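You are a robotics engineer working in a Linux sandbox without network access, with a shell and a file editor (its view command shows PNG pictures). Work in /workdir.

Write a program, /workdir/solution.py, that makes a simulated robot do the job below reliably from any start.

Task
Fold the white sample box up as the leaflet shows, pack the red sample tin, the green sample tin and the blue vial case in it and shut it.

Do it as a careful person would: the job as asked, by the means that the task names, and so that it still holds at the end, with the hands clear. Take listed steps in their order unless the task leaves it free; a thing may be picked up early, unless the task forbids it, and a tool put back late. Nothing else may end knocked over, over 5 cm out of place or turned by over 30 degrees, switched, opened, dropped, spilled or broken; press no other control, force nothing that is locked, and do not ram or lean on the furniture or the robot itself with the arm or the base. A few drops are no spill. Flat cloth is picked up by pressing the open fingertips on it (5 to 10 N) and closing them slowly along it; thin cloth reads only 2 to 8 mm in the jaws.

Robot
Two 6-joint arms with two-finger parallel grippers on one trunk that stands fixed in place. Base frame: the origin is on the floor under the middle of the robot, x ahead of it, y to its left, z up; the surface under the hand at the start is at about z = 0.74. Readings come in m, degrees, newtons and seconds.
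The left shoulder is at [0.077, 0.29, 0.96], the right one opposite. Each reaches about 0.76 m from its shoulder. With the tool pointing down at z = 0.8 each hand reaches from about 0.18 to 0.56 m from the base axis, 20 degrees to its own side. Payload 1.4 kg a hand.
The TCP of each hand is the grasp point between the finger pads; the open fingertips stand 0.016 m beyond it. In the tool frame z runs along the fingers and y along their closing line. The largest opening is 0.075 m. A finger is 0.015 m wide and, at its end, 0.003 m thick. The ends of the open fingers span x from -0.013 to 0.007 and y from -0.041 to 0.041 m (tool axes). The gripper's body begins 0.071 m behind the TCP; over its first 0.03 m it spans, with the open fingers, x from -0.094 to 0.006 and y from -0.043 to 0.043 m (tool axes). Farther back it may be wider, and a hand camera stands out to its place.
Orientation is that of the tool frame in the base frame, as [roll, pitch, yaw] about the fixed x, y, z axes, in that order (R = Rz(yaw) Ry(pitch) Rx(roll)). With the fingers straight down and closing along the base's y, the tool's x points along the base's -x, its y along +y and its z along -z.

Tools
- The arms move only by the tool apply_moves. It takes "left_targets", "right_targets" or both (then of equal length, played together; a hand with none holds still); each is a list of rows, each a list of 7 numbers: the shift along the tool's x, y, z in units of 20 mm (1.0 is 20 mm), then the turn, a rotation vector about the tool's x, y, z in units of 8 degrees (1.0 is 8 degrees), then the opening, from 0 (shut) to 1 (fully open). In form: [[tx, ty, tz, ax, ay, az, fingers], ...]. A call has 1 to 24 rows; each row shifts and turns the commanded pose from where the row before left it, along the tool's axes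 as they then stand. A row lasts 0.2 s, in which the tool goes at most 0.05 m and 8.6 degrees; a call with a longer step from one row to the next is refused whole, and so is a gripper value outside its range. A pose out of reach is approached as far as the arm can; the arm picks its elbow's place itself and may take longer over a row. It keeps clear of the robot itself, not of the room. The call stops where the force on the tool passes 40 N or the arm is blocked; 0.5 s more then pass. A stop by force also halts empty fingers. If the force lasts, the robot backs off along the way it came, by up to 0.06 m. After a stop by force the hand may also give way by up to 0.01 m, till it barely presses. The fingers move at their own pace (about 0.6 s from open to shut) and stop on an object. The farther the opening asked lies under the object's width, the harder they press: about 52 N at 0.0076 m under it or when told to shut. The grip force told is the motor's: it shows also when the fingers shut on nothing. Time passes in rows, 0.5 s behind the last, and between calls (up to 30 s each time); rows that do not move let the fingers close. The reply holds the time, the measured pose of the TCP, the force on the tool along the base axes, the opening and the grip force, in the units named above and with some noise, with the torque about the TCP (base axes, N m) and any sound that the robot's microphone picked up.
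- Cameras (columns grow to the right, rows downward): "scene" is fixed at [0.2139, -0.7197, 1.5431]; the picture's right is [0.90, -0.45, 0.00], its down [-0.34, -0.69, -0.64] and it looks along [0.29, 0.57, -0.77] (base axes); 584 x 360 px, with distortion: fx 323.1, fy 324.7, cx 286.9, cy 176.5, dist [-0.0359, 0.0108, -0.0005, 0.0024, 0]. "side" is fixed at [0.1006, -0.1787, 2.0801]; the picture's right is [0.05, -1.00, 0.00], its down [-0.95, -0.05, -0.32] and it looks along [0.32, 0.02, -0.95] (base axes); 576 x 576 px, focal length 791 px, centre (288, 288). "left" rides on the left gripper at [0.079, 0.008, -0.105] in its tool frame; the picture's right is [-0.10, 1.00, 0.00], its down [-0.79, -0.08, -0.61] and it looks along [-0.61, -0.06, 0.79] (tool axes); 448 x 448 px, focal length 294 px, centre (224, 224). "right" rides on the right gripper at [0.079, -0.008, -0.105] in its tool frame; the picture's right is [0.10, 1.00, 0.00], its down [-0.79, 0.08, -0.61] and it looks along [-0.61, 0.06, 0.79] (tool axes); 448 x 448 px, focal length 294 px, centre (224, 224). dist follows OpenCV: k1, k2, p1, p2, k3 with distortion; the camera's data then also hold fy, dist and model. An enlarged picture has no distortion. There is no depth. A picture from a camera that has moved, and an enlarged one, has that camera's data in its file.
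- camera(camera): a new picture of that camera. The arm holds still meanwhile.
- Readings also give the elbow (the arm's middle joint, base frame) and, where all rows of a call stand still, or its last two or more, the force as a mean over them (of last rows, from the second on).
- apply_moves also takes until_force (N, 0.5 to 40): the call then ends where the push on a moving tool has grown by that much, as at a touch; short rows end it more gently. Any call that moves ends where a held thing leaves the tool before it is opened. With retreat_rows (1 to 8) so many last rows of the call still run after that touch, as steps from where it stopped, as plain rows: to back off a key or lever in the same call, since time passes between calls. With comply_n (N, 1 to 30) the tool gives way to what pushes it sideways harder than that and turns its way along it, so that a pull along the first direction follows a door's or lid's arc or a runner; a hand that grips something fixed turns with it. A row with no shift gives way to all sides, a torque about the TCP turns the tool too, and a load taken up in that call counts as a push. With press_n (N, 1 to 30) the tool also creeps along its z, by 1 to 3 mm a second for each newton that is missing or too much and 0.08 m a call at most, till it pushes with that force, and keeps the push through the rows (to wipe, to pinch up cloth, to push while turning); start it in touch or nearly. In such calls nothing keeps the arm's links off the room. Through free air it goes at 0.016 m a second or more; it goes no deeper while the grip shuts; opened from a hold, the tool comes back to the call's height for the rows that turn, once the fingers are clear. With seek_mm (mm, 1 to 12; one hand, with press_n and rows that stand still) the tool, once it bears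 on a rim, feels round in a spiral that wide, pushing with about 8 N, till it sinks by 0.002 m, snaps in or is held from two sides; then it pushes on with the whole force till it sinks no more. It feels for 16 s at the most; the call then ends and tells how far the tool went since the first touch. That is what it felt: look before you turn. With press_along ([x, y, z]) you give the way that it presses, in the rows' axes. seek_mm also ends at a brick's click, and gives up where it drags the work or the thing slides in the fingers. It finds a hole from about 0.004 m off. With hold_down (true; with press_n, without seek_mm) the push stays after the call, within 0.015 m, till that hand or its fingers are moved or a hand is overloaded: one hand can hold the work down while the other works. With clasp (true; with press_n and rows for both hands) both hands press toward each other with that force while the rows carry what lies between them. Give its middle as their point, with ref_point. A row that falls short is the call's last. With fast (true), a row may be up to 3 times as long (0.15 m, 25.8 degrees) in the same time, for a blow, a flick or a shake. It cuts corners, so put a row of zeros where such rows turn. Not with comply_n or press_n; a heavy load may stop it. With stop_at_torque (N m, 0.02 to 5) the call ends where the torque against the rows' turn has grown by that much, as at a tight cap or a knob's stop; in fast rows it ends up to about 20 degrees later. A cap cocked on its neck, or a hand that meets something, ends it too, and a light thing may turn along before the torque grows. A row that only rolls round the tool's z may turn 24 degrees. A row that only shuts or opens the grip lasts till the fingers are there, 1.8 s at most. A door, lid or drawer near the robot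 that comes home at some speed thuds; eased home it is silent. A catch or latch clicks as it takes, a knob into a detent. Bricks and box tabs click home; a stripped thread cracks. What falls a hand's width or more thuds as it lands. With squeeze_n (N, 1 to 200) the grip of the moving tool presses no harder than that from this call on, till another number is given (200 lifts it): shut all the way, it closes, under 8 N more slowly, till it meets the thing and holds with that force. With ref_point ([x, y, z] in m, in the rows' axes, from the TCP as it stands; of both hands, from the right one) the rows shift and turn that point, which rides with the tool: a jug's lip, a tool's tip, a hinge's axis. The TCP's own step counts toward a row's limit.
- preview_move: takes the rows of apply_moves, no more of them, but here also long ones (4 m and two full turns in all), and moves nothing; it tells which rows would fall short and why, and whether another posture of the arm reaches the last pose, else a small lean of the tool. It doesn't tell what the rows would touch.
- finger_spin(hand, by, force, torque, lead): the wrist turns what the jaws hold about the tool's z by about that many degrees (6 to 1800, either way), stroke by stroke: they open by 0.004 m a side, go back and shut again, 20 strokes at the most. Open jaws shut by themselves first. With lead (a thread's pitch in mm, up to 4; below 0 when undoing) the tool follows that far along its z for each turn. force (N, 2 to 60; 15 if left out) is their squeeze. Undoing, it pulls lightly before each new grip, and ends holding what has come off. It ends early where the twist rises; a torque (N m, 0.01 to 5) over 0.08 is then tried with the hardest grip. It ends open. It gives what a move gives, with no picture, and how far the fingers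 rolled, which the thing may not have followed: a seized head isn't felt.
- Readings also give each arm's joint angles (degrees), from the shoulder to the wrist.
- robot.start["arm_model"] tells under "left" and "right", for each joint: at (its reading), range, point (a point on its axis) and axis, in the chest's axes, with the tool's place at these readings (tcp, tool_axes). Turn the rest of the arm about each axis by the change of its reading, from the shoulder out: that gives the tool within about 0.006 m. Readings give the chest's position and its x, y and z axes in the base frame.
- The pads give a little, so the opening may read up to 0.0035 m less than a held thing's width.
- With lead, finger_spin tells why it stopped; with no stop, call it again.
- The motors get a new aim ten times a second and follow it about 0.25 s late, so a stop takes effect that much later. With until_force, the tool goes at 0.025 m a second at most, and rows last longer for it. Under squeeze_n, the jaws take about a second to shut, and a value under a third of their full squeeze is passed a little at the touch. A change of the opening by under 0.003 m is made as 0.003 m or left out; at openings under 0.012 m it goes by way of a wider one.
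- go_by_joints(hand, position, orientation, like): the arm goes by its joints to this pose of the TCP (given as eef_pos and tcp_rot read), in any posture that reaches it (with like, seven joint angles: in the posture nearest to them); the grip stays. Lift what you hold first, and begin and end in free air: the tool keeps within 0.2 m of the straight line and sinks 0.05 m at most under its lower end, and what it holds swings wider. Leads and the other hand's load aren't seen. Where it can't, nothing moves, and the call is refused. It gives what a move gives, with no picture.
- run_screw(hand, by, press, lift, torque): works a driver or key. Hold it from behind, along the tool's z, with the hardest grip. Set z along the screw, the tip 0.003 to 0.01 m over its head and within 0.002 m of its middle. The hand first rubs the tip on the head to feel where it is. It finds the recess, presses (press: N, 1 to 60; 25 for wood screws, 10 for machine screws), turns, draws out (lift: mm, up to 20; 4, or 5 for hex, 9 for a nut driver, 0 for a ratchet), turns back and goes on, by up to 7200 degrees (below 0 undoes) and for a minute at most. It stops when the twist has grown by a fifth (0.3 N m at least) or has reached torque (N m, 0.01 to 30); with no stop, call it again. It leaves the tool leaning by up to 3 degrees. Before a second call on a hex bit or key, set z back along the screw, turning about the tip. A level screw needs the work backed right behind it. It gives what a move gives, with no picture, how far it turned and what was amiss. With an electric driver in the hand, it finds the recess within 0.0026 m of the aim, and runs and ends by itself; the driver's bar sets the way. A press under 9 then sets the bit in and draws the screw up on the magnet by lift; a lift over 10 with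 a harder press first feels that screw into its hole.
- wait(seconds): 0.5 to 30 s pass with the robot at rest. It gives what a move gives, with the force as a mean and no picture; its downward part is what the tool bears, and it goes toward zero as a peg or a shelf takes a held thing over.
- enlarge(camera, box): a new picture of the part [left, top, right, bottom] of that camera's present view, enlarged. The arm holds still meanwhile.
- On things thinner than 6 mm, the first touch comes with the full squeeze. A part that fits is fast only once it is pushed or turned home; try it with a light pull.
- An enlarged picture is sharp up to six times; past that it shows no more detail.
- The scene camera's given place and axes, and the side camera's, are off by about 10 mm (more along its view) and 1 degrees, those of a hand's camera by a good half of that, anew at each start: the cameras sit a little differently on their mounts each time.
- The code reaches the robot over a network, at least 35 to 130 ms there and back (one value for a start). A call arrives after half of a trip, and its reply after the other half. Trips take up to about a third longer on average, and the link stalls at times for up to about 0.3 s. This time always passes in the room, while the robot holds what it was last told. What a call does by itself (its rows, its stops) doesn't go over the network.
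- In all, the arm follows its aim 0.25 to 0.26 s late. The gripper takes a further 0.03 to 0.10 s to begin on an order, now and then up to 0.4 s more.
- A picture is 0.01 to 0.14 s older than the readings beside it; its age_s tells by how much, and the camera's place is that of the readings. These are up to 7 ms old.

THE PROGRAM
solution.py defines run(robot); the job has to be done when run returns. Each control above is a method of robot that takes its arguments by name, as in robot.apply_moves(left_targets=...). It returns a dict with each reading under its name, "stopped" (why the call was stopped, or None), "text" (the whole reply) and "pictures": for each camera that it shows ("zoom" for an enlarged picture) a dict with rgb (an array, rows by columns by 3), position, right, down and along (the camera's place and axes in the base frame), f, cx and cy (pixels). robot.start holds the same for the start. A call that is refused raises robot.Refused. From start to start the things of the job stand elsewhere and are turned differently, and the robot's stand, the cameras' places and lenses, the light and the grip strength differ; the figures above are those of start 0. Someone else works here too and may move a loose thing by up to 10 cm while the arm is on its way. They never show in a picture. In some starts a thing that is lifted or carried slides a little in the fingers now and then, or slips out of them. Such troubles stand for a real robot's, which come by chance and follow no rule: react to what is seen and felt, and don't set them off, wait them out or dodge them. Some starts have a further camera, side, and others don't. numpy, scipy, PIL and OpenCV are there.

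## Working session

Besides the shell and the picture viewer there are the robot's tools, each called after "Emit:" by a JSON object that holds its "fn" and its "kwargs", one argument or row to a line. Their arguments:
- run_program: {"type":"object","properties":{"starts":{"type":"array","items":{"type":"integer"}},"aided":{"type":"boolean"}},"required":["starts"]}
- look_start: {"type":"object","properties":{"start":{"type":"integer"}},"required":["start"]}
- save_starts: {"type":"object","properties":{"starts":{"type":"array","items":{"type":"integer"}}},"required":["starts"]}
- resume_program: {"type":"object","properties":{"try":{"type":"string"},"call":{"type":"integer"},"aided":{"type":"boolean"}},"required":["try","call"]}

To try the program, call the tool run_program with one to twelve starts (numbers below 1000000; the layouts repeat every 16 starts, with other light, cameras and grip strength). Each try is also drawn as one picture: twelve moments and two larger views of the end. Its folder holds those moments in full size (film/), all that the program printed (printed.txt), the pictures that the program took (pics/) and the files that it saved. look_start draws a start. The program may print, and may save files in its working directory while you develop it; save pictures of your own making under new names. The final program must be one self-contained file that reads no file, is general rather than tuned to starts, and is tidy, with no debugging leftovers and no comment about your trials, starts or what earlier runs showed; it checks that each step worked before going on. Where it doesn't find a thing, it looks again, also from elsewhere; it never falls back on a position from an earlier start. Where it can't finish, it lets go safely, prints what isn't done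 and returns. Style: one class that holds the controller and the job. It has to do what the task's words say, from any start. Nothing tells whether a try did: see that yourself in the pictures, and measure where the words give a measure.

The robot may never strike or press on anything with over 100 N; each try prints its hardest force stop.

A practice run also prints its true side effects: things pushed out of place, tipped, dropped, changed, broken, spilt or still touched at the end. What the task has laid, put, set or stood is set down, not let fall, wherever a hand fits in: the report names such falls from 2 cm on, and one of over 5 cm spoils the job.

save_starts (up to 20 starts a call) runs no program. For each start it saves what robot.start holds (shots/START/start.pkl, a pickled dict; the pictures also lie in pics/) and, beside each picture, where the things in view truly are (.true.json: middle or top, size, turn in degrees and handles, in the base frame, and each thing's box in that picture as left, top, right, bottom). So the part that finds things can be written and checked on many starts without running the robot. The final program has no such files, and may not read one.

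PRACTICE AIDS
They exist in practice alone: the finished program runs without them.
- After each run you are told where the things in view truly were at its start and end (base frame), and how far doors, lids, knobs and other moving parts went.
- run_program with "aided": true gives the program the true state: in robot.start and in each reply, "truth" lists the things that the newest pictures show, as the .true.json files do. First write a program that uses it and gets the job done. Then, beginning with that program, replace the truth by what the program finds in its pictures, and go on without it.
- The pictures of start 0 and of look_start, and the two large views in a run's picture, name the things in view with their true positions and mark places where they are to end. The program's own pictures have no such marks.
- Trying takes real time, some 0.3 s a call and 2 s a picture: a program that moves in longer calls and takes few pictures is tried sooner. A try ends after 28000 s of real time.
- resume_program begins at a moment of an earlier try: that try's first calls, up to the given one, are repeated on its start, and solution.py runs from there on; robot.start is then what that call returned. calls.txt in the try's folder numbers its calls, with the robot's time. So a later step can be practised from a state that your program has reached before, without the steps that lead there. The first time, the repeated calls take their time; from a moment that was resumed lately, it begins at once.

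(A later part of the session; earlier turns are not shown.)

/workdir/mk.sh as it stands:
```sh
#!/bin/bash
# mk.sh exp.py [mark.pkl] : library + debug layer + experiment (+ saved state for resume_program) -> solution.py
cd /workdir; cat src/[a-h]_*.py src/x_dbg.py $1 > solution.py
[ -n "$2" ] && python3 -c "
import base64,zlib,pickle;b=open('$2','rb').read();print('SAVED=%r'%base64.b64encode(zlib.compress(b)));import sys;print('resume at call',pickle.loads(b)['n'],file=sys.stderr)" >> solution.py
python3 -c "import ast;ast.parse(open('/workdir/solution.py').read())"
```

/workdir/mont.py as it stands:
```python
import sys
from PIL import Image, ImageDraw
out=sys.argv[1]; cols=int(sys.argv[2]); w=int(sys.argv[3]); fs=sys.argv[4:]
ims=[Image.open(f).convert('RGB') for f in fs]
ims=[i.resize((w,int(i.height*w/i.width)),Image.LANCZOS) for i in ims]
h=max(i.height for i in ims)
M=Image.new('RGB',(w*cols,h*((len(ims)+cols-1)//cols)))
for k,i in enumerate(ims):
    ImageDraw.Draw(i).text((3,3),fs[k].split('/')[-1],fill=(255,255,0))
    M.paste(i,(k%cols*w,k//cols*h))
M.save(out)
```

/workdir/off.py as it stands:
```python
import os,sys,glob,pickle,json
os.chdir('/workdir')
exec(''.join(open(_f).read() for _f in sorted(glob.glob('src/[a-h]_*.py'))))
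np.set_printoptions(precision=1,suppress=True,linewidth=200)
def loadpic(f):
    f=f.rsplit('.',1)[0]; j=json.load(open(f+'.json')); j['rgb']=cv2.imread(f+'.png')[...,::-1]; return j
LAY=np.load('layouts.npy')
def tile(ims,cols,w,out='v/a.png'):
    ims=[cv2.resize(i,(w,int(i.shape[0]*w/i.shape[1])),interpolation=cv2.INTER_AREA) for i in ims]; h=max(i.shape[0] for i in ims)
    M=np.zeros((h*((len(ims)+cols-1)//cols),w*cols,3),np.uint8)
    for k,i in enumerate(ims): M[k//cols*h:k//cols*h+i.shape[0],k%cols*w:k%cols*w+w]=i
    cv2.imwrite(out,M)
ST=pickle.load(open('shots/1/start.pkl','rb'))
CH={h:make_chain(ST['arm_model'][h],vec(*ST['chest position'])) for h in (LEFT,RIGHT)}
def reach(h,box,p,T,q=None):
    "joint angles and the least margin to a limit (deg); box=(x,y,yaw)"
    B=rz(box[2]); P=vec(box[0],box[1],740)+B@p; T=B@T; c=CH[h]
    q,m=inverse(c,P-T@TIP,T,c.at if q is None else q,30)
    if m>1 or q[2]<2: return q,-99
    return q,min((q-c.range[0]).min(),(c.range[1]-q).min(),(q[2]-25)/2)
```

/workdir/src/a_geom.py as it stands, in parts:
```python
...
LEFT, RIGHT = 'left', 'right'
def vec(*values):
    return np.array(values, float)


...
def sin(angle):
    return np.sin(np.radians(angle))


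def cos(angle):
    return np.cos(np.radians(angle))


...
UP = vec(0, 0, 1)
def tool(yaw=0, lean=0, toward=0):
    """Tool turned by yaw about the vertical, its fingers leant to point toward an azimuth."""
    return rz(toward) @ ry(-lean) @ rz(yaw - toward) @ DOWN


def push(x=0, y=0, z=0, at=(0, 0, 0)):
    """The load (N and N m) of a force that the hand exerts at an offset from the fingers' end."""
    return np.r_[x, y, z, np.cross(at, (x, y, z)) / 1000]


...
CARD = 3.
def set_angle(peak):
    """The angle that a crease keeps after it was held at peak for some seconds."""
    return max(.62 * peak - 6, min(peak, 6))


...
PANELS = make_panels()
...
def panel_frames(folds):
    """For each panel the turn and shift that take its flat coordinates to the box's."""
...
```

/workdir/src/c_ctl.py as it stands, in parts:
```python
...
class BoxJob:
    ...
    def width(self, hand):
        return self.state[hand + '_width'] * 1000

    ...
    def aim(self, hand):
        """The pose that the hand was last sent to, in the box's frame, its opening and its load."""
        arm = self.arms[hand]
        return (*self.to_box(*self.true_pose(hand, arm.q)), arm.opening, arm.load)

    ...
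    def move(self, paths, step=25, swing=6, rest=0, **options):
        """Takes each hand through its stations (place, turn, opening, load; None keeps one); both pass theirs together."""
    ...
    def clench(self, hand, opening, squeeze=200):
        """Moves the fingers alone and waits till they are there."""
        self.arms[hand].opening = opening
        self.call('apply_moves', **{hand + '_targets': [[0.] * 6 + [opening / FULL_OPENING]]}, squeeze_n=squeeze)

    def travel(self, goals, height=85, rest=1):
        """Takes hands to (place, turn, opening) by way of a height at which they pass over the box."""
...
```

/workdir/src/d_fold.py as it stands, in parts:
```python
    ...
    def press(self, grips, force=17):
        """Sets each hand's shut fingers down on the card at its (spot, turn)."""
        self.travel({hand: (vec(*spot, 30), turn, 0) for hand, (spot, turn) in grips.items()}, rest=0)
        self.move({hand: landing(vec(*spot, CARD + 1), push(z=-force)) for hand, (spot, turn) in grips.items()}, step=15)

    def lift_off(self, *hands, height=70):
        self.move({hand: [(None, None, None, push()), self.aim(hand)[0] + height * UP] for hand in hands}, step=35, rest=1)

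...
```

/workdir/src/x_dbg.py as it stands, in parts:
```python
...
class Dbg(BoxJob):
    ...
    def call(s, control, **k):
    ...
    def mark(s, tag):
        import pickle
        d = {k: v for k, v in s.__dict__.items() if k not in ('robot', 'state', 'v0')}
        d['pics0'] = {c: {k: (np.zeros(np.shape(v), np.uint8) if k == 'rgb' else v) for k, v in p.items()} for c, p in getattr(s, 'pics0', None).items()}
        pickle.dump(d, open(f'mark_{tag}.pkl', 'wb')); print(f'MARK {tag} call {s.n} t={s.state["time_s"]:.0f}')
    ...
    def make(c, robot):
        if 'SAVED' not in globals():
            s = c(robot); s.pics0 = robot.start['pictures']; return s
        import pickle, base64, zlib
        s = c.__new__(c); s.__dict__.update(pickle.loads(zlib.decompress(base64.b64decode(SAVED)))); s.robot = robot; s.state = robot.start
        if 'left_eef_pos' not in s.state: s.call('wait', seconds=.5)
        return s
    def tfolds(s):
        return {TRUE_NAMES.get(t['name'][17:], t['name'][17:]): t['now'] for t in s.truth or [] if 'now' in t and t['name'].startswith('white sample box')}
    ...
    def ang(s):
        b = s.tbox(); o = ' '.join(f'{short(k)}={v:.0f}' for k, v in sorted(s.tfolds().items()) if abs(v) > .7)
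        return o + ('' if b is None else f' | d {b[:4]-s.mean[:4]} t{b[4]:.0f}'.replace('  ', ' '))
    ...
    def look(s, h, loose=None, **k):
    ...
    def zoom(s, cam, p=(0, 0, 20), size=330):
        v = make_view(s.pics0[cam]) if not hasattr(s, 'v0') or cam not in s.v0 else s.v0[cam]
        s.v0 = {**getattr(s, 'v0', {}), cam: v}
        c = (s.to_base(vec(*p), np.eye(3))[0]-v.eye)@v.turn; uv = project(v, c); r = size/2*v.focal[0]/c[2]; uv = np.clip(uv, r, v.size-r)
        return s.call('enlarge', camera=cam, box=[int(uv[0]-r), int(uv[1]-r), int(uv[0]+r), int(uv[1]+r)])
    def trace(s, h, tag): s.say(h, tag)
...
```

View /workdir/v/a.png

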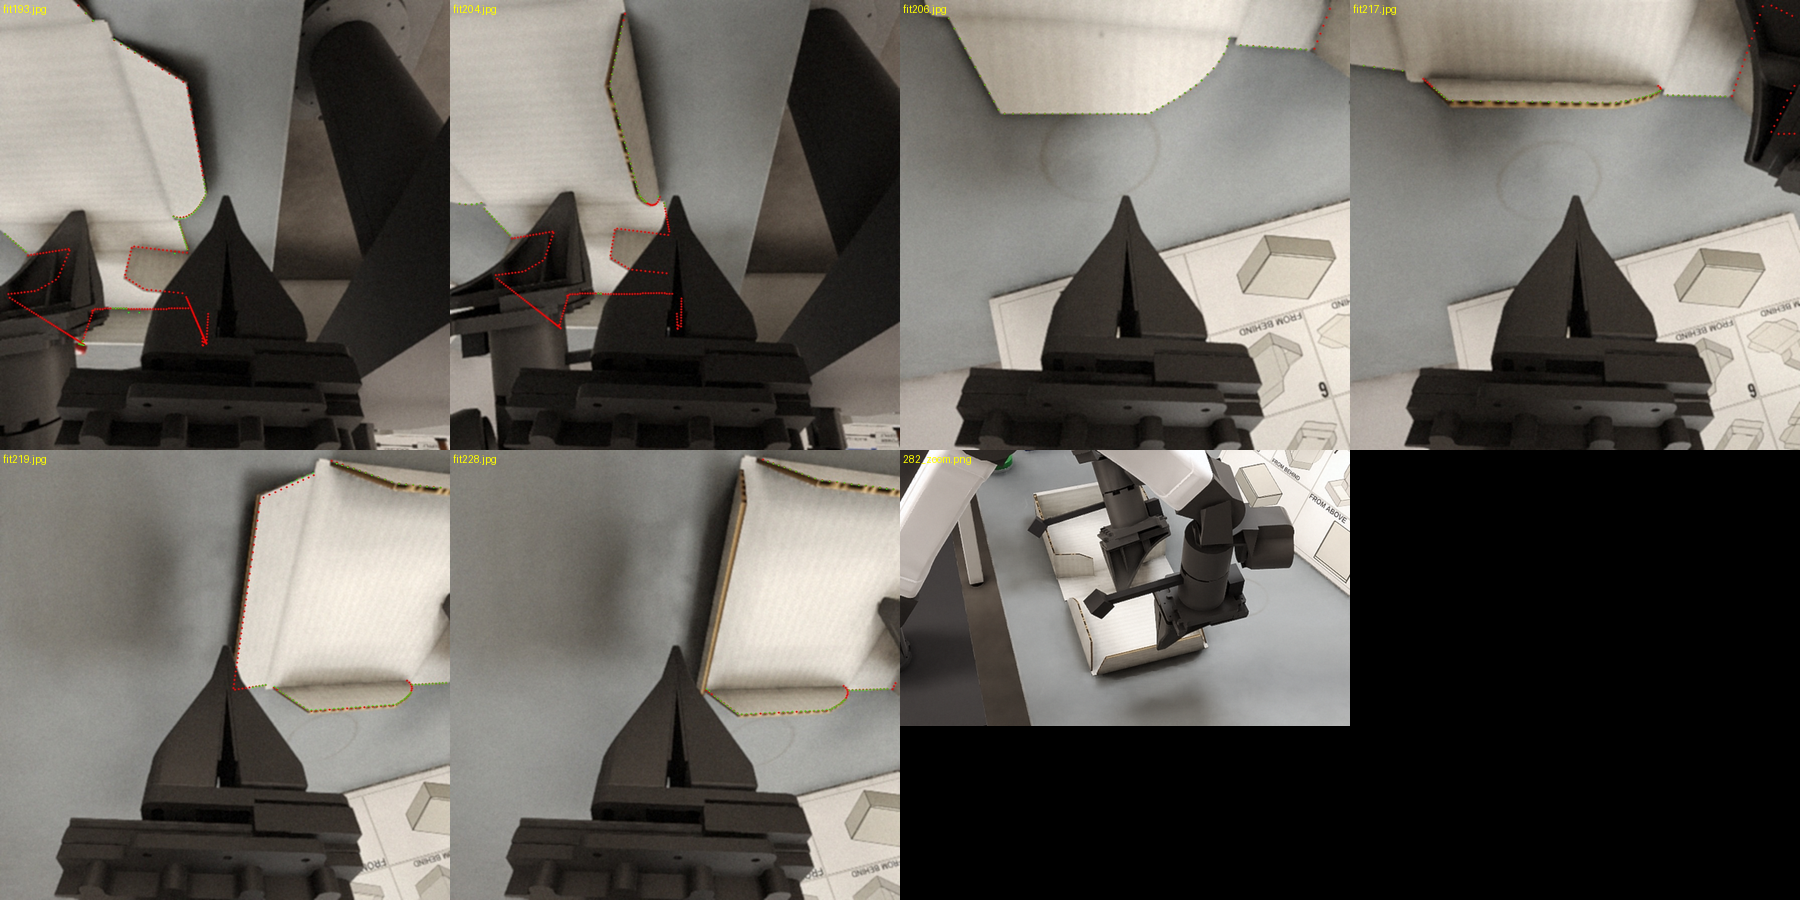

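```bash
cd /workdir
cat > src/e_lid.py <<'E'

    # ------------------------------------------------------------ the lid

    @staticmethod
    def on_lid(name, distance, back, lid, flap=0):
        """A point on the outer face of the lid or its flap, that far from the crease, and the face's inward normal."""
        turn, shift = panel_frames({'back': back, 'lid': lid, 'flap': flap})[name]
        return turn @ vec(0, PANELS[name][1][1] - distance, 0) + shift, turn[:, 2]

    def raise_lid(self, hand):
        """Presses on the bent flap and so carries the lid and the back wall up about the base's crease."""
        rest, turn = self.folds['flap'], tool(0, 15, 90)

        def station(back, flap, force, gap=0):
            place, inward = self.on_lid('flap', 26, back, 0, flap)
            return place - (3 + gap) * inward, turn, 0, push(*(force * inward))

        self.travel({hand: (station(0, rest, 0, 12)[0] + 45 * UP, turn, 0)})
        self.look(hand, {'flap': 3})
        self.move({hand: [station(0, rest, 0, 12), station(0, rest, 0), station(0, rest + 22, 2.3)]}, step=12, rest=1)
        self.trace(hand, 'on flap')
        for part in ((4, 8, 12, 16, 20), (26, 32, 38, 44), (50, 56, 62, 68), (74, 80, 86, 92)):
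            self.move({hand: [station(back, rest + 27, 3) for back in part]})
            self.trace(hand, f'back {part[-1]}')
        self.call('wait', seconds=4)
        self.trace(hand, 'peak')
        self.move({hand: [*(station(back, rest + 20, 2) for back in np.linspace(84, 54, 6)), station(52, rest, 0, 25)]}, rest=1)
        self.folds['back'] = set_angle(90)

    def shut_lid(self):
        """The right hand's open jaws bring the back wall and lid over; the left backs the box, then tucks the flap in."""
        behind, ahead, rest = tool(0, 50, 90), tool(0, 45, -90), self.folds['flap']

        def jaws(back, lid, force, gap=0, backing=0):
            place, inward = self.on_lid('lid', 30, back, lid)
            return place - gap * inward - 21 * vec(0, cos(50), sin(50)), behind, 39, push(*(force * inward + (0, backing, 0)))

        def stop(force, gap=0):
            return vec(0, 85 + gap, 28), ahead, 0, push(y=-force)

        def tuck(lid, flap, force, gap=0):
            place, inward = self.on_lid('flap', 23, 90, lid, flap)
            return place - (2 + gap) * inward, ahead, 0, push(*(force * inward))

        back, lid = self.folds['back'], self.folds['lid']
        start = jaws(back, lid, 0, 8)
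        clear = start[0] - 150 * behind[:, 2] + (0, -25, 0)
        self.travel({LEFT: (stop(0, 15)[0] + 60 * UP, ahead, 0), RIGHT: (vec(0, -300, 130), behind, 39)}, height=130)
        self.look(LEFT)
        self.look(RIGHT, {'back': 4, 'lid': 3})
        back, lid = self.folds['back'], self.folds['lid']
        start = jaws(back, lid, 0, 8)
        self.move({LEFT: [stop(0, 15), stop(0, 5), stop(0)], RIGHT: [start[0] + (0, -80, 20), start[0] + (0, -15, 0), start]}, rest=1)
        self.trace(RIGHT, 'behind'), self.trace(LEFT, 'stop')
        for way in ([(fold, lid, 2) for fold in np.linspace(back, 90, 8)], [(90, fold, 3) for fold in np.linspace(lid, 35, 5)],
                    [(90, fold, 4) for fold in np.linspace(42, 63, 4)]):
            stations = [jaws(*pose) for pose in way]
            self.move({RIGHT: stations, LEFT: [stop(station[3][1]) for station in stations]}, step=10, rest=1)
            self.trace(RIGHT, 'over'), self.trace(LEFT, 'stop')
        self.folds.update({'back': 89, 'lid': 63, 'far back ear': 90, 'near back ear': 90})
        self.move({LEFT: [stop(0, 25), tuck(63, rest, 0, 40)]}, rest=1)
        self.look(LEFT, {'lid': 4, 'flap': 3})
        self.mark('over')
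        lid, rest = self.folds['lid'], self.folds['flap']
        self.move({LEFT: [tuck(lid, rest, 0, 10), tuck(lid, rest, 0)]}, step=12, rest=1)
        self.trace(LEFT, 'touch')
        for way in ([(lid + 1, 90, 2), (lid + 2, 100, 3), (lid + 3, 108, 3.5)], [(71, 109, 3.5), (75, 109, 3.5)], [(78, 107, 3.5), (81, 104, 3)]):
            self.move({LEFT: [tuck(*pose) for pose in way], RIGHT: [jaws(90, fold, 3, 0, force) for fold, _, force in way]}, step=8, rest=1)
            self.trace(LEFT, 'tuck'), self.trace(RIGHT, 'tuck')
        self.move({LEFT: [(self.aim(LEFT)[0] + (0, 14, 10), None, None, push()), vec(0, 85, 105), (vec(0, 55, 100), tool(0, 25, -90))],
                   RIGHT: [jaws(90, 82, 6)]}, rest=1)
        self.trace(LEFT, 'above')
        self.move({LEFT: [(vec(0, 57, height), None, None, push(z=-force)) for height, force in ((80, 0), (70, 2), (60, 3), (52, 5), (50, 10))],
                   RIGHT: [jaws(90, 82, 4), jaws(90, 83, 3), jaws(90, 86, 2), jaws(90, 89, 0, 2), jaws(90, 89, 0, 10)]}, step=8, rest=1)
        self.trace(LEFT, 'pressed')
        self.move({RIGHT: [self.aim(RIGHT)[0] + (0, -50, 40)]})
        self.call('wait', seconds=4)
        self.trace(LEFT, 'pressed')
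        self.lift_off(LEFT)
        self.folds.update(back=90, lid=90, flap=90)
E
cat > exp/i3.py <<'E'


def run(robot):
    s = Dbg.make(robot); R = RIGHT; L = LEFT
    s.folds.update(s.tfolds())
    s.lift_off(L); s.travel({L: (vec(0, 20, 90), tool(0, 30, -70), 0)}); s.look(L)
    s.press({L: ((0, 20), tool(0, 30, -70))})
    s.raise_lid(R); s.look(R, {'back': 5, 'lid': 4}); print(s.ang())
    s.lift_off(L); s.zoom('scene', (0, -80, 60), 450)
    s.folds.update(s.tfolds())
    s.move({R: [vec(0, -300, 220)]})
    s.mark('raised')
    s.shut_lid()
    s.call('wait', seconds=3); s.look(L, {'lid': 3}); print(s.ang())
    s.zoom('scene', (0, -0, 40), 350)
    s.mark('shut')
E
python3 - <<'E'
p='/workdir/src/x_dbg.py'; s=open(p).read()
s=s.replace("for k, v in sorted(s.tfolds().items()) if abs(v) > .7)","for k, v in sorted(s.tfolds().items()) if abs(v) > .7 and (abs(v-89.6) > 1.5 or k in ('lid', 'back', 'flap')))")
open(p,'w').write(s)
E
./mk.sh exp/i3.py runs/057_start15/mark_flap.pkl
```

```text
resume at call 229
```

Emit:
{"fn": "resume_program", "kwargs": {
  "try": "057_start15",
  "call": 229,
  "aided": true
}}

```text
start 15: the program ran to its end; ended at 577 s after 39 calls; force stops 0; side effects: none; picture: runs/058_start15/film.png
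truly, at the start (base frame, m): white sample box middle [0.353, -0.045, 0.741], turned -172.0 degrees; red sample tin middle [0.588, 0.24, 0.75], turned 145.0 degrees; white sample box inside top [0.353, -0.047, 0.743], turned -172.0 degrees; green sample tin middle [0.267, 0.242, 0.75], turned -108.0 degrees; blue vial case middle [0.358, 0.295, 0.75], turned -3.0 degrees; white sample box right side middle [0.243, -0.061, 0.741], turned to 0.0 degrees (shut 90.0, open 0.0); white sample box right front ear middle [0.228, 0.045, 0.741], turned to -0.0 degrees (shut 90.0, open 0.0); white sample box front wall middle [0.338, 0.06, 0.741], turned to -0.0 degrees (shut 90.0, open 0.0); white sample box wall top middle [0.334, 0.088, 0.741], turned to -0.0 degrees (shut 90.0, open 0.0); white sample box inner wall middle [0.33, 0.115, 0.741], turned to 0.0 degrees (shut 90.0, open 0.0); white sample box right back ear middle [0.258, -0.166, 0.741], turned to 0.0 degrees (shut 90.0, open 0.0); white sample box back wall middle [0.368, -0.15, 0.741], turned to -0.0 degrees (shut 90.0, open 0.0); white sample box left side middle [0.463, -0.029, 0.741], turned to 0.0 degrees (shut 90.0, open 0.0); white sample box left front ear middle [0.447, 0.077, 0.741], turned to -0.0 degrees (shut 90.0, open 0.0); white sample box left back ear middle [0.478, -0.134, 0.741], turned to 0.0 degrees (shut 90.0, open 0.0); white sample box right lid wing middle [0.283, -0.268, 0.741], turned to 0.0 degrees (shut 90.0, open 0.0)
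truly, at the end (base frame, m): white sample box middle [0.396, -0.023, 0.742], turned -177.0 degrees; red sample tin middle [0.588, 0.24, 0.75], turned 145.0 degrees; white sample box inside top [0.396, -0.025, 0.743], turned -177.0 degrees; green sample tin middle [0.267, 0.242, 0.75], turned -108.0 degrees; blue vial case middle [0.358, 0.295, 0.75], turned -3.0 degrees; white sample box wall top middle [0.392, 0.055, 0.791], turned to 86.7 degrees (shut 90.0, open 0.0); white sample box right back ear middle [0.341, -0.112, 0.766], turned to 74.3 degrees (shut 90.0, open 0.0); white sample box back wall middle [0.402, -0.129, 0.742], turned to -0.2 degrees (shut 90.0, open 0.0); white sample box left back ear middle [0.461, -0.104, 0.766], turned to 76.7 degrees (shut 90.0, open 0.0); white sample box inner wall middle [0.392, 0.051, 0.767], turned to 92.5 degrees (shut 90.0, open 0.0); white sample box front wall middle [0.392, 0.058, 0.766], turned to 89.4 degrees (shut 90.0, open 0.0); white sample box lid middle [0.408, -0.23, 0.741], turned to 0.1 degrees (shut 90.0, open 0.0); white sample box right front ear middle [0.335, 0.052, 0.766], turned to 89.6 degrees (shut 90.0, open 0.0); white sample box left front ear middle [0.45, 0.058, 0.766], turned to 89.6 degrees (shut 90.0, open 0.0); white sample box right lid wing middle [0.329, -0.238, 0.76], turned to 97.8 degrees (shut 90.0, open 0.0); white sample box left lid wing middle [0.487, -0.229, 0.76], turned to 99.3 degrees (shut 90.0, open 0.0)
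truly, parts that move: white sample box right side turns from 90 (shut) to 0 (open) degrees: 0 at the start, 0 to 89.4 on the way, 89.4 at the end; white sample box right front ear turns from 90 (shut) to 0 (open) degrees: -0 at the start, -0 to 90 on the way, 89.6 at the end; white sample box front wall turns from 90 (shut) to 0 (open) degrees: -0 at the start, -0 to 90.5 on the way, 89.4 at the end; white sample box wall top turns from 90 (shut) to 0 (open) degrees: -0 at the start, -0 to 90 on the way, 86.7 at the end; white sample box inner wall turns from 90 (shut) to 0 (open) degrees: 0 at the start, 0 to 92.5 on the way, 92.5 at the end; white sample box right back ear turns from 90 (shut) to 0 (open) degrees: 0 at the start, 0 to 74.3 on the way, 74.3 at the end; white sample box back wall turns from 90 (shut) to 0 (open) degrees: -0 at the start, -0.3 to 0.2 on the way, -0.2 at the end; white sample box left side turns from 90 (shut) to 0 (open) degrees: 0 at the start, 0 to 89.4 on the way, 89.3 at the end
w 0.0 g 40 fbe=77 inner=92 nbe=74 top=87 | d [ 9.2 4.6 -0.6 3.8] t0
253 over r [ -4.3 -77.   57.5] e [-4.3  2.1 -2.4] r [0.4 0.4 0.9] F [-0.3 -0.8  2.5] w 39.1 g 0 fbe=77 inner=92 nbe=74 top=87 | d [ 9.2 -0.4 -0.6 3.8] t0
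253 stop l [ 3.3 78.1 30.4] e [ 3.3 -6.9  2.4] r [-0.8 -0.6 -0.1] F [-0.7  1.4  0.9] w 0.0 g 40 fbe=77 inner=92 nbe=74 top=87 | d [ 9.2 -0.4 -0.6 3.8] t0
254 over r [ -5.2 -72.5  38.5] e [ -5.2  -3.4 -10.9] r [-1.5  0.4  0.6] F [ 0.5 -0.5  2.3] w 39.1 g 0 fbe=77 inner=92 nbe=74 top=87 | d [ 9.2 -1.4 -0.6 3.8] t0
254 stop l [ 3.3 78.3 30.5] e [ 3.3 -6.7  2.4] r [-0.8 -0.6 -0.1] F [-4.   1.7  1.1] w 0.0 g 40 fbe=77 inner=92 nbe=74 top=87 | d [ 9.2 -1.4 -0.6 3.8] t0
256 look l BAD 11 / 61 dp [ 0.   0.1 -0.1] dr [0. 0. 0.] lid=63 flap=76
MARK over call 256 t=555
257 touch l [ -2.   72.2 103.9] e [-2.  -0.1 -0.9] r [0.  0.6 0.1] F [ 0.  -0.2  2.1] w 0.0 g 40 fbe=77 inner=92 nbe=74 top=87 | d [ 9.2 -1.4 -0.6 3.8] t0
258 tuck l [-0.4 56.3 91.7] e [-0.4 -7.4  1.7] r [-0.8 -0.2 -0.5] F [0.2 0.5 1. ] w 0.0 g 40 fbe=77 inner=92 nbe=74 top=87 | d [ 9.2 -1.4 -0.6 3.8] t0
258 tuck r [ -7.  -64.6  42.2] e [-7.   3.8 -5.7] r [0.  0.4 1.1] F [ 0.3 -1.   1.9] w 39.1 g 0 fbe=77 inner=92 nbe=74 top=87 | d [ 9.2 -1.4 -0.6 3.8] t0
259 tuck l [-2.2 57.3 73.3] e [ -2.2 -10.4   6.5] r [-1.9 -0.5 -1. ] F [ 0.9 -0.2  1.8] w 0.0 g 40 fbe=77 inner=92 nbe=74 top=87 | d [ 9.2 -1.4 -0.6 3.8] t0
259 tuck r [ -7.2 -62.7  37.9] e [-7.1  3.8 -5.9] r [0.1 0.6 1. ] F [-0.8 -1.3  3.1] w 39.1 g 0 fbe=77 inner=92 nbe=74 top=87 | d [ 9.2 -1.4 -0.6 3.8] t0
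260 tuck l [-3.  61.9 54.9] e [-3.  -8.7  3.7] r [-1.8 -0.2 -1. ] F [ 0.1 -0.2  2.1] w 0.0 g 40 fbe=77 inner=92 nbe=74 top=87 | d [ 9.2 -1.4 -0.6 3.8] t0
260 tuck r [ -6.  -62.6  35.3] e [-6.   3.1 -5.4] r [-0.   0.4  0.9] F [-0.9 -0.9  1.7] w 39.1 g 0 fbe=77 inner=92 nbe=74 top=87 | d [ 9.2 -1.4 -0.6 3.8] t0
261 above l [ -1.   51.7 100.8] e [-1.  -3.3  0.8] r [-0.4 -0.2 -0.4] F [-3.5  2.  -0.4] w 0.0 g 40 fbe=77 inner=92 nbe=74 top=87 | d [ 9.2 -1.4 -0.6 3.8] t0
262 pressed l [-3.4 61.4 40.3] e [-3.4  4.4 -9.7] r [ 1.6  0.4 -0.2] F [-1.5 -1.5 10. ] w 0.0 g 40 fbe=77 inner=92 nbe=74 top=87 | d [ 9.2 -1.4 0.4 3.8] t0
264 pressed l [-3.6 61.2 39.5] e [ -3.6   4.2 -10.5] r [ 1.6  0.4 -0.2] F [-1.2 -0.5  8.9] w 0.0 g 40 fbe=77 inner=92 nbe=74 top=87 | d [ 9.2 -0.4 0.4 3.8] t0
267 look l BAD 16 / 36 dp [ 0.   0.1 -0.1] dr [0. 0. 0.] lid=90
fbe=77 fw=99 inner=92 nbe=74 nw=98 top=87 | d [ 9.2 -0.4 0.4 3.8] t0
MARK shut call 268 t=577
```

```bash
cd /workdir; head -18 runs/058_start15/printed.txt | cut -c1-190; python3 mont.py v/a.png 4 450 $(ls runs/058_start15/fit*.jpg | head -3) $(ls runs/058_start15/pics/*zoom.png| head -1)
```

```text
232 look l ok 100 / 165 dp [ 1.4 -1.4  0.9] dr [-0.1 -0.1 -0.2] 
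236 look r ok 67 / 97 dp [-0.7  0.6  0.5] dr [0.1 0.1 0. ] flap=76
237 on flap r [  -2.8 -283.2   25. ] e [-2.8  1.1 -2.9] r [0.6 0.8 0.2] F [ 4.3 -2.7 -2. ] w 0.0 g 40 fbe=77 fw=101 flap=96 nbe=74 nw=98 | d [ 1.7 6.9 -0.7 0.9] t0
238 back 20 r [  -0.1 -251.4   92.8] e [-0.1  9.5 -2. ] r [2.2 0.3 0.5] F [-0.3 -1.4 -2.8] w 0.0 g 40 fbe=77 fw=101 flap=76 nbe=74 nw=98 | d [ 1.7 6.9 -0.7 0.9] t0
239 back 44 r [   1.6 -199.   154.8] e [ 1.7  8.3 -4.9] r [ 2.1 -0.   0.9] F [ 0.4 -0.1 -1.9] w 0.0 g 40 fbe=77 fw=101 nbe=74 nw=98 | d [ 1.7 6.9 -0.7 0.9] t0
240 back 68 r [  -1.6 -133.8  188.7] e [-1.6 -1.6 -8.5] r [-0.2  0.5  1. ] F [-4.6 -0.6 -0.5] w 0.0 g 40 fbe=77 fw=101 nbe=74 nw=98 | d [ 1.7 6.9 -0.7 0.9] t0
241 back 92 r [ -0.8 -54.9 191. ] e [-0.1 -6.3 -9.9] r [-1.8  0.3  1.1] F [-4.5 -2.2 -1.8] w 0.0 g 40 fbe=77 fw=101 nbe=74 nw=98 | d [ 1.7 6.9 -0.7 0.9] t0
242 peak r [ -0.1 -54.3 191. ] e [ 0.7 -5.6 -9.8] r [-1.9  0.3  0.4] F [-5.2 -3.7 -1.3] w 0.0 g 41 fbe=77 fw=101 nbe=74 nw=98 | d [ 1.7 6.9 -0.7 0.9] t0
244 look r BAD 80 / 179 dp [ 0.  -0.1 -0.1] dr [-0.  0. -0.] back=50 lid=0
fbe=77 fw=101 flap=76 nbe=74 | d [ 1.7 6.9 -0.7 0.9] t0
MARK raised call 247 t=539
249 look l ok 119 / 199 dp [-0.5 -1.5  0.7] dr [-0.  -0.2 -0.5] 
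250 look r BAD 108 / 293 dp [-0.  -0.  -0.1] dr [-0.  0.  0.] back=0 lid=0
251 behind r [   4.5 -182.    14.5] e [ 4.5 -7.9 38.4] r [ 3.9  2.7 -3.7] F [ -1.3 -12.7  15.7] w 38.4 g 0 fw=101 flap=162 nw=98 | d [ 6.2 17.6 0.4 0.8] t0
251 stop l [ 0.3 94.8 24.6] e [ 0.3  9.8 -3.4] r [1.6 0.8 0.8] F [-3.2  5.3  1.8] w 0.0 g 40 fw=101 flap=162 nw=98 | d [ 6.2 17.6 0.4 0.8] t0
252 over r [ -2.4 -92.6  66.3] e [-2.4  4.   1.9] r [1.6 0.7 0.6] F [ 3.9 -1.  -2.7] w 39.1 g 0 fbe=77 inner=92 nbe=74 top=87 | d [ 9.2 4.6 -0.6 3.8] t0
252 stop l [ 2.7 83.2 27.3] e [ 2.7 -1.8 -0.7] r [ 0.5 -0.4 -0. ] F [-3.   1.7  2. ] w 0.0 g 40 fbe=77 inner=92 nbe=74 top=87 | d [ 9.2 4.6 -0.6 3.8] t0
253 over r [ -4.3 -77.   57.5] e [-4.3  2.1 -2.4] r [0.4 0.4 0.9] F [-0.3 -0.8  2.5] w 39.1 g 0 fbe=77 inner=92 nbe=74 top=87 | d [ 9.2 -0.4 -0.6 3.8] t0
```

View /workdir/v/a.png

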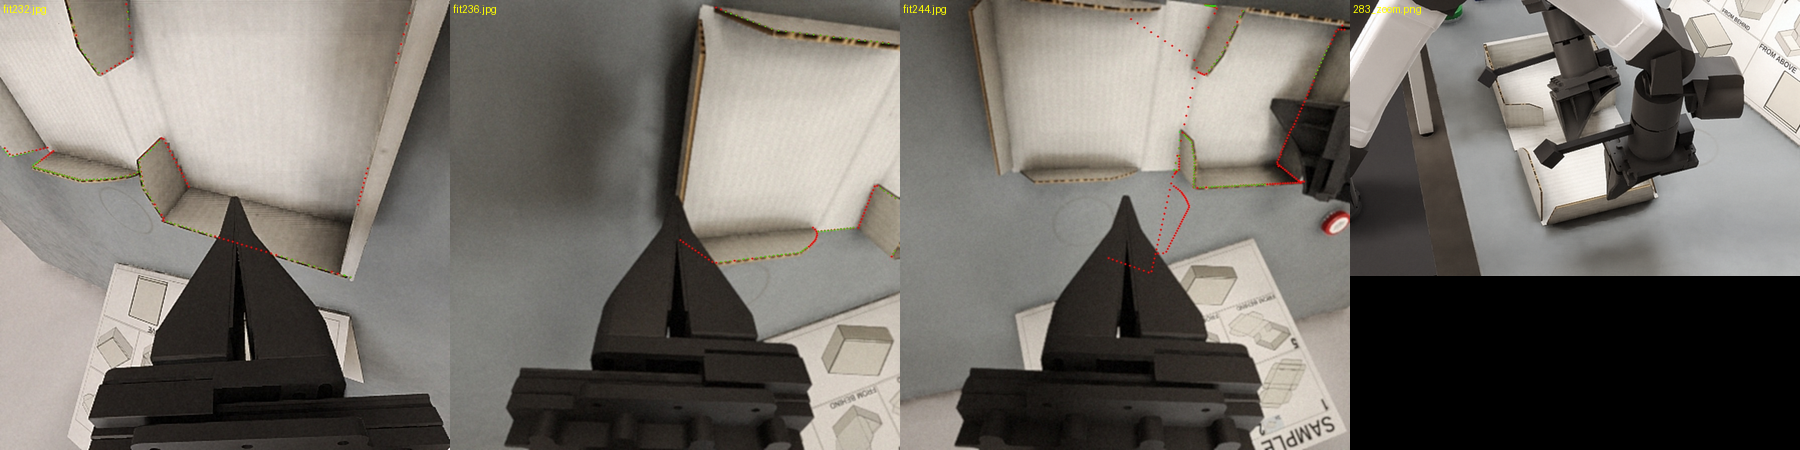

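```bash
cd /workdir; python3 - <<'E'
p='src/e_lid.py'; s=open(p).read()
i=s.index('    def raise_lid'); j=s.index('    def shut_lid')
s=s[:i]+'''    def lift_lid(self, hand, peak=48):
        """Takes the upright flap by its faces and lifts the lid and the back wall about the base's crease."""
        flap = self.folds['flap']

        def station(back, opening, force=0, distance=19):
            place, inward = self.on_lid('flap', distance, back, 0, flap)
            return (place + CARD / 2 * inward, tool(0, 90 - flap - back, 90), opening, push(0, force * sin(back), force * cos(back)))

        self.travel({hand: station(0, 40, distance=75)[:3]})
        self.look(hand, {'flap': 3})
        flap = self.folds['flap']
        self.move({hand: [station(0, 40, distance=30), station(0, 40), station(0, 14)]}, step=12, rest=1)
        self.clench(hand, 0, 20)
        self.trace(hand, 'flap held')
        held, rest = self.width(hand) > 1.8, 0
        if held:
            self.move({hand: [station(back, 0, 1) for back in np.linspace(0, peak, 13)[1:]]}, rest=2)
            self.trace(hand, 'lifted')
            held, rest = self.width(hand) > 1.5, set_angle(peak)
            self.move({hand: [station(back, 0) for back in np.linspace(peak, rest, 6)[1:]]})
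        self.move({hand: [station(rest, 30), (), station(rest, 30, distance=70)]}, rest=1, squeeze_n=200)
        self.folds['back'] = rest if held else 0
        return held

    def raise_lid(self, hand):
        """Pushes the lifted lid upright from behind, sets the back wall's crease and eases it back."""
        turn = tool(0, 50, 90)

        def station(back, force=0, gap=0):
            place, inward = self.on_lid('lid', 132, back, 0)
            return place - (3 + gap + 20 * sin(max(53 - back, 0))) * inward, turn, 0, push(*(force * inward))

        start = station(self.folds['back'], gap=10)[0]
        self.travel({hand: (start + (0, -70, 40), turn, 0)}, height=150)
        self.look(hand, {'back': 5})
        rest = self.folds['back']
        start = station(rest, gap=10)[0]
        self.move({hand: [start + (0, -35, 5), start]}, rest=1)
        self.trace(hand, 'behind')
        for part in np.array_split(np.linspace(rest, 94, 14), 3):
            self.move({hand: [station(back, .8) for back in part]})
            self.trace(hand, f'back {part[-1]:.0f}')
        self.call('wait', seconds=4)
        self.trace(hand, 'peak')
        self.move({hand: [*(station(back) for back in np.linspace(88, 46, 8)), station(46)[0] + (0, -50, 0)]}, rest=1)
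        self.folds['back'] = set_angle(90)

'''+s[j:]
open(p,'w').write(s)
E
cat > exp/i3.py <<'E'


def run(robot):
    s = Dbg.make(robot); R = RIGHT; L = LEFT
    s.folds.update(s.tfolds())
    s.lift_off(L); s.travel({L: (vec(0, 20, 90), tool(0, 30, -70), 0)}); s.look(L)
    s.press({L: ((0, 20), tool(0, 30, -70))})
    print(s.lift_lid(R)); s.mark('lifted')
    s.raise_lid(R); s.look(R, {'back': 5, 'lid': 4}); print(s.ang())
    s.lift_off(L); s.zoom('scene', (0, -80, 60), 450)
    s.folds.update(s.tfolds())
    s.mark('raised')
    if s.folds['back'] < 35: return
    s.shut_lid()
    s.call('wait', seconds=3); s.look(L, {'lid': 3}); print(s.ang())
    s.zoom('scene', (0, -0, 40), 350)
    s.mark('shut')
E
./mk.sh exp/i3.py runs/057_start15/mark_flap.pkl
cat > /tmp/t.py <<'E'
exec(open('/workdir/off.py').read())
box=(389,-16,2)
for b in (0,20,40,48,60):
    p=BoxJob.on_lid('flap',19,b,0,76)[0]; print(b,p,reach(RIGHT,box,p,tool(0,14-b,90)))
for b in (22,50,70,94):
    p=BoxJob.on_lid('lid',132,b,0,76)[0]; print(b,p,reach(RIGHT,box,p,tool(0,50,90)))
print(reach(RIGHT,box,vec(0,-270,165),tool(0,50,90)),reach(RIGHT,box,vec(0,-320,150),tool(0,50,90)))
E
python3 /tmp/t.py
```

```text
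0 [   0.  -289.3   19.6] (array([ -7.1,  39.9, 101. ,  41.4,  76.2,  -9.3]), np.float64(37.98520754708808))
20 [   0.  -270.5   89.5] (array([ 5.1, 30.4, 97.5, 52.5, 96. ,  3.1]), np.float64(35.54165548535887))
40 [   0.  -229.1  148.8] (array([ 19.8,  33.7,  82.3,  72.4, 114.7,  19.7]), np.float64(15.571166162789012))
48 [   0.  -207.1  167.9] (array([ 25.6,  39.3,  72.3,  83.6, 120.8,  27.8]), np.float64(4.407731574157182))
60 [   0.  -169.8  190.4] (array([ 33.4,  53.2,  49.6, 105.5, 127.9,  41.3]), np.float64(-17.48781211332397))
22 [   0.  -250.    67.9] (array([-15. ,  48. ,  90. ,  61.3,  42.9, -25.5]), np.float64(26.7374296040326))
50 [   0.  -199.1  139.2] (array([ -7.8,  35.7,  92.8,  63. ,  41. , -15.1]), np.float64(24.983715753662246))
70 [   0.  -144.9  171.1] (array([ 0.2, 29.3, 94.8, 58. , 40. , -2.8]), np.float64(30.0052416376491))
94 [  0.  -70.5 182.2] (array([11.2, 26.2, 97.3, 45.7, 40.9, 14.2]), np.float64(36.14486088951135))
(array([-17.7,  40.6,  79.2,  82.1,  43.9, -29.2]), np.float64(5.874742580401303)) (array([-24.1,  48.1,  70.3,  89.3,  46.5, -37.3]), np.float64(-1.2526502536680653))resume at call 229
```

Emit:
{"fn": "resume_program", "kwargs": {
  "try": "057_start15",
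  "call": 229,
  "aided": true
}}

```text
start 15: the program crashed; ended at 561 s after 29 calls; force stops 1, the hardest at 40 N; side effects: shipper front is still touched; shipper lid is still touched; shipper flap is still touched; picture: runs/059_start15/film.png
truly, at the start (base frame, m): white sample box middle [0.353, -0.045, 0.741], turned -172.0 degrees; red sample tin middle [0.588, 0.24, 0.75], turned 145.0 degrees; white sample box inside top [0.353, -0.047, 0.743], turned -172.0 degrees; green sample tin middle [0.267, 0.242, 0.75], turned -108.0 degrees; blue vial case middle [0.358, 0.295, 0.75], turned -3.0 degrees; white sample box right side middle [0.243, -0.061, 0.741], turned to 0.0 degrees (shut 90.0, open 0.0); white sample box right front ear middle [0.228, 0.045, 0.741], turned to -0.0 degrees (shut 90.0, open 0.0); white sample box front wall middle [0.338, 0.06, 0.741], turned to -0.0 degrees (shut 90.0, open 0.0); white sample box wall top middle [0.334, 0.088, 0.741], turned to -0.0 degrees (shut 90.0, open 0.0); white sample box inner wall middle [0.33, 0.115, 0.741], turned to 0.0 degrees (shut 90.0, open 0.0); white sample box right back ear middle [0.258, -0.166, 0.741], turned to 0.0 degrees (shut 90.0, open 0.0); white sample box back wall middle [0.368, -0.15, 0.741], turned to -0.0 degrees (shut 90.0, open 0.0); white sample box left side middle [0.463, -0.029, 0.741], turned to 0.0 degrees (shut 90.0, open 0.0); white sample box left front ear middle [0.447, 0.077, 0.741], turned to -0.0 degrees (shut 90.0, open 0.0); white sample box left back ear middle [0.478, -0.134, 0.741], turned to 0.0 degrees (shut 90.0, open 0.0); white sample box right lid wing middle [0.283, -0.268, 0.741], turned to 0.0 degrees (shut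 90.0, open 0.0)
truly, at the end (base frame, m): white sample box middle [0.396, 0.007, 0.741], turned -180.0 degrees; red sample tin middle [0.588, 0.24, 0.75], turned 145.0 degrees; white sample box inside top [0.396, 0.005, 0.743], turned -180.0 degrees; green sample tin middle [0.267, 0.242, 0.75], turned -108.0 degrees; blue vial case middle [0.358, 0.295, 0.75], turned -3.0 degrees; white sample box front wall middle [0.395, 0.089, 0.766], turned to 89.4 degrees (shut 90.0, open 0.0); white sample box inner wall middle [0.395, 0.081, 0.767], turned to 90.4 degrees (shut 90.0, open 0.0); white sample box wall top middle [0.395, 0.085, 0.791], turned to 88.8 degrees (shut 90.0, open 0.0); white sample box lid middle [0.397, -0.177, 0.797], turned to 46.5 degrees (shut 90.0, open 0.0); white sample box left front ear middle [0.453, 0.086, 0.766], turned to 89.6 degrees (shut 90.0, open 0.0); white sample box right front ear middle [0.338, 0.085, 0.766], turned to 89.6 degrees (shut 90.0, open 0.0); white sample box lid flap middle [0.398, -0.214, 0.865], turned to 94.2 degrees (shut 90.0, open 0.0); white sample box right lid wing middle [0.318, -0.166, 0.812], turned to 97.8 degrees (shut 90.0, open 0.0); white sample box left lid wing middle [0.476, -0.165, 0.812], turned to 100.6 degrees (shut 90.0, open 0.0); white sample box back wall middle [0.397, -0.1, 0.742], turned to 0.1 degrees (shut 90.0, open 0.0); white sample box right back ear middle [0.336, -0.079, 0.766], turned to 74.9 degrees (shut 90.0, open 0.0)
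truly, parts that move: white sample box right side turns from 90 (shut) to 0 (open) degrees: 0 at the start, 0 to 89.4 on the way, 89.2 at the end; white sample box right front ear turns from 90 (shut) to 0 (open) degrees: -0 at the start, -0 to 90 on the way, 89.6 at the end; white sample box front wall turns from 90 (shut) to 0 (open) degrees: -0 at the start, -0 to 90.5 on the way, 89.4 at the end; white sample box wall top turns from 90 (shut) to 0 (open) degrees: -0 at the start, -0 to 89.9 on the way, 88.8 at the end; white sample box inner wall turns from 90 (shut) to 0 (open) degrees: 0 at the start, 0 to 90.4 on the way, 90.4 at the end; white sample box right back ear turns from 90 (shut) to 0 (open) degrees: 0 at the start, 0 to 74.9 on the way, 74.9 at the end; white sample box back wall turns from 90 (shut) to 0 (open) degrees: -0 at the start, -0.2 to 0.1 on the way, 0.1 at the end; white sample box left side turns from 90 (shut) to 0 (open) degrees: 0 at the start, 0 to 89.4 on the way, 89.3 at the end
7 0.9] t0
246 back 72 r [  -0.7 -140.5  173.1] e [-0.7  0.2  0.4] r [ 0.1 -0.7  0.8] F [ 4.7 -2.1  0.7] w 0.0 g 36 fw=101 flap=77 lid=66 nw=98 | d [ 1.8 6. -0.7 0.9] t0
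247 back 94 r [ -3.8 -71.8 182.7] e [-3.8  1.7  0.3] r [0.8 0.3 1.1] F [ 4.8 -0.4 -0.3] w 0.0 g 35 fbe=77 nbe=75 nw=98 | d [ 1.8 6. -0.7 0.9] t0
248 peak r [ -2.3 -71.1 182.5] e [-2.3  2.4  0.1] r [0.6 0.4 0.6] F [ 4.3 -1.3 -1.7] w 0.0 g 36 fbe=77 nbe=75 nw=98 | d [ 1.8 6. -0.7 0.9] t0
250 look r BAD 15 / 86 dp [-0.  -0.  -0.1] dr [-0.  0.  0.] back=50 lid=0
fbe=77 flap=76 lid=20 nbe=75 | d [ 1.8 6. -0.7 0.9] t0
MARK raised call 252 t=551
254 look l BAD 46 / 142 dp [-0.   0.1 -0. ] dr [-0.  0.  0.] 
255 look r BAD 14 / 73 dp [-0.  -0.  -0.1] dr [-0.  0.  0.] back=50 lid=20
256 behind r [  -1.3 -162.7   55.1] e [ -1.3 -16.9   7.2] r [-1.   1.  -1.7] F [  2.3 -11.4   6.6] w 39.1 g 1 fw=101 flap=95 lid=37 nbe=75 nw=98 | d [ 4.8 22. -0.7 1.9] t0
256 stop l [ -0.4 100.   21. ] e [-0.4 15.  -7. ] r [3.  0.5 1.1] F [-5.1  6.5  4.2] w 0.0 g 40 fw=101 flap=95 lid=37 nbe=75 nw=98 | d [ 4.8 22. -0.7 1.9] t0
257 over r [   1.4 -140.    64.2] e [  1.4 -54.    1.1] r [-9.2  1.9 -4. ] F [  2.  -27.8  18.8] w 39.9 g 5 fw=101 flap=94 lid=47 nbe=75 nw=98 | d [ 6.8 28. -0.7 1.9] t0
257 stop l [  3.5 105.2  20.6] e [ 3.5 20.2 -7.4] r [3.3 0.6 2.1] F [-3.2 13.3  5.1] w 0.0 g 40 fw=101 flap=94 lid=47 nbe=75 nw=98 | d [ 6.8 28. -0.7 1.9] t0
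   MSG 258 stops so far: 1, the hardest at 40 N
   MSG 258 stopped in row 6 (right hand): the force on the tool passed its limit at 40 N (the readings are from after the stop); the commanded pose is now the measured one
Traceback (most recent call last):
  File "solution.py", line 1002, in run
    s.shut_lid()
    ~~~~~~~~~~^^
  File "solution.py", line 894, in shut_lid
    self.move({RIGHT: stations, LEFT: [stop(station[3][1]) for station in stations]}, step=10, rest=1)
    ~~~~~~~~~^^^^^^^^^^^^^^^^^^^^^^^^^^^^^^^^^^^^^^^^^^^^^^^^^^^^^^^^^^^^^^^^^^^^^^^^^^^^^^^^^^^^^^^^^
  File "solution.py", line 500, in move
    raise Mishap(f'a move was cut short ({trouble})')
<run_path>.Mishap: a move was cut short (stopped in row 6 (right hand): the force on the tool passed its limit at 40 N (the readings are from after the stop); the commanded pose is now the measured one)
```

```bash
cd /workdir; head -16 runs/059_start15/printed.txt | cut -c1-190; python3 mont.py v/a.png 4 450 $(ls runs/059_start15/fit*.jpg | tail -5) $(ls runs/059_start15/pics/*zoom.png| head -1)
```

```text
232 look l ok 102 / 165 dp [ 1.4 -1.3  1. ] dr [-0.1 -0.1 -0.2] 
236 look r ok 79 / 110 dp [-0.8  0.9  0.3] dr [0.2 0.1 0. ] flap=76
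238 flap held r [  -2.6 -287.6   16.4] e [-2.6  0.4 -3.5] r [ 0.3  0.6 -0.2] F [-0.6 -1.   2.4] w 2.3 g 52 fbe=77 fw=101 flap=75 nbe=74 nw=98 | d [ 1.8 7. -0.7 0.9] t0
239 lifted r [  -0.3 -199.3  158.8] e [-0.3  6.7 -8.3] r [ 2.5  0.2 -0.2] F [-5.4 -3.5 -3.3] w 2.7 g 22 fbe=77 fw=101 flap=60 lid=47 nbe=75 nw=98 | d [ 2.8 6. -0.7 0.9] t0
True
MARK lifted call 241 t=531
243 look r BAD 21 / 108 dp [-0.1 -0.1 -0.1] dr [-0.  0.  0.] back=24
244 behind r [   5.  -274.8   50.6] e [  5.  -17.8  -1.7] r [-2.5 -2.2 -0.3] F [  3.5 -10.7   1. ] w 0.0 g 35 fw=101 flap=76 lid=21 nw=98 | d [ 1.8 6. -0.7 0.9] t0
245 back 45 r [   6.5 -218.9  128.6] e [ 6.5 -5.   3.3] r [-0.2 -2.1 -0.1] F [ 5.5 -4.6  0.7] w 0.0 g 35 fw=101 flap=76 lid=51 nw=98 | d [ 1.8 6. -0.7 0.9] t0
246 back 72 r [  -0.7 -140.5  173.1] e [-0.7  0.2  0.4] r [ 0.1 -0.7  0.8] F [ 4.7 -2.1  0.7] w 0.0 g 36 fw=101 flap=77 lid=66 nw=98 | d [ 1.8 6. -0.7 0.9] t0
247 back 94 r [ -3.8 -71.8 182.7] e [-3.8  1.7  0.3] r [0.8 0.3 1.1] F [ 4.8 -0.4 -0.3] w 0.0 g 35 fbe=77 nbe=75 nw=98 | d [ 1.8 6. -0.7 0.9] t0
248 peak r [ -2.3 -71.1 182.5] e [-2.3  2.4  0.1] r [0.6 0.4 0.6] F [ 4.3 -1.3 -1.7] w 0.0 g 36 fbe=77 nbe=75 nw=98 | d [ 1.8 6. -0.7 0.9] t0
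250 look r BAD 15 / 86 dp [-0.  -0.  -0.1] dr [-0.  0.  0.] back=50 lid=0
fbe=77 flap=76 lid=20 nbe=75 | d [ 1.8 6. -0.7 0.9] t0
MARK raised call 252 t=551
254 look l BAD 46 / 142 dp [-0.   0.1 -0. ] dr [-0.  0.  0.] 
```

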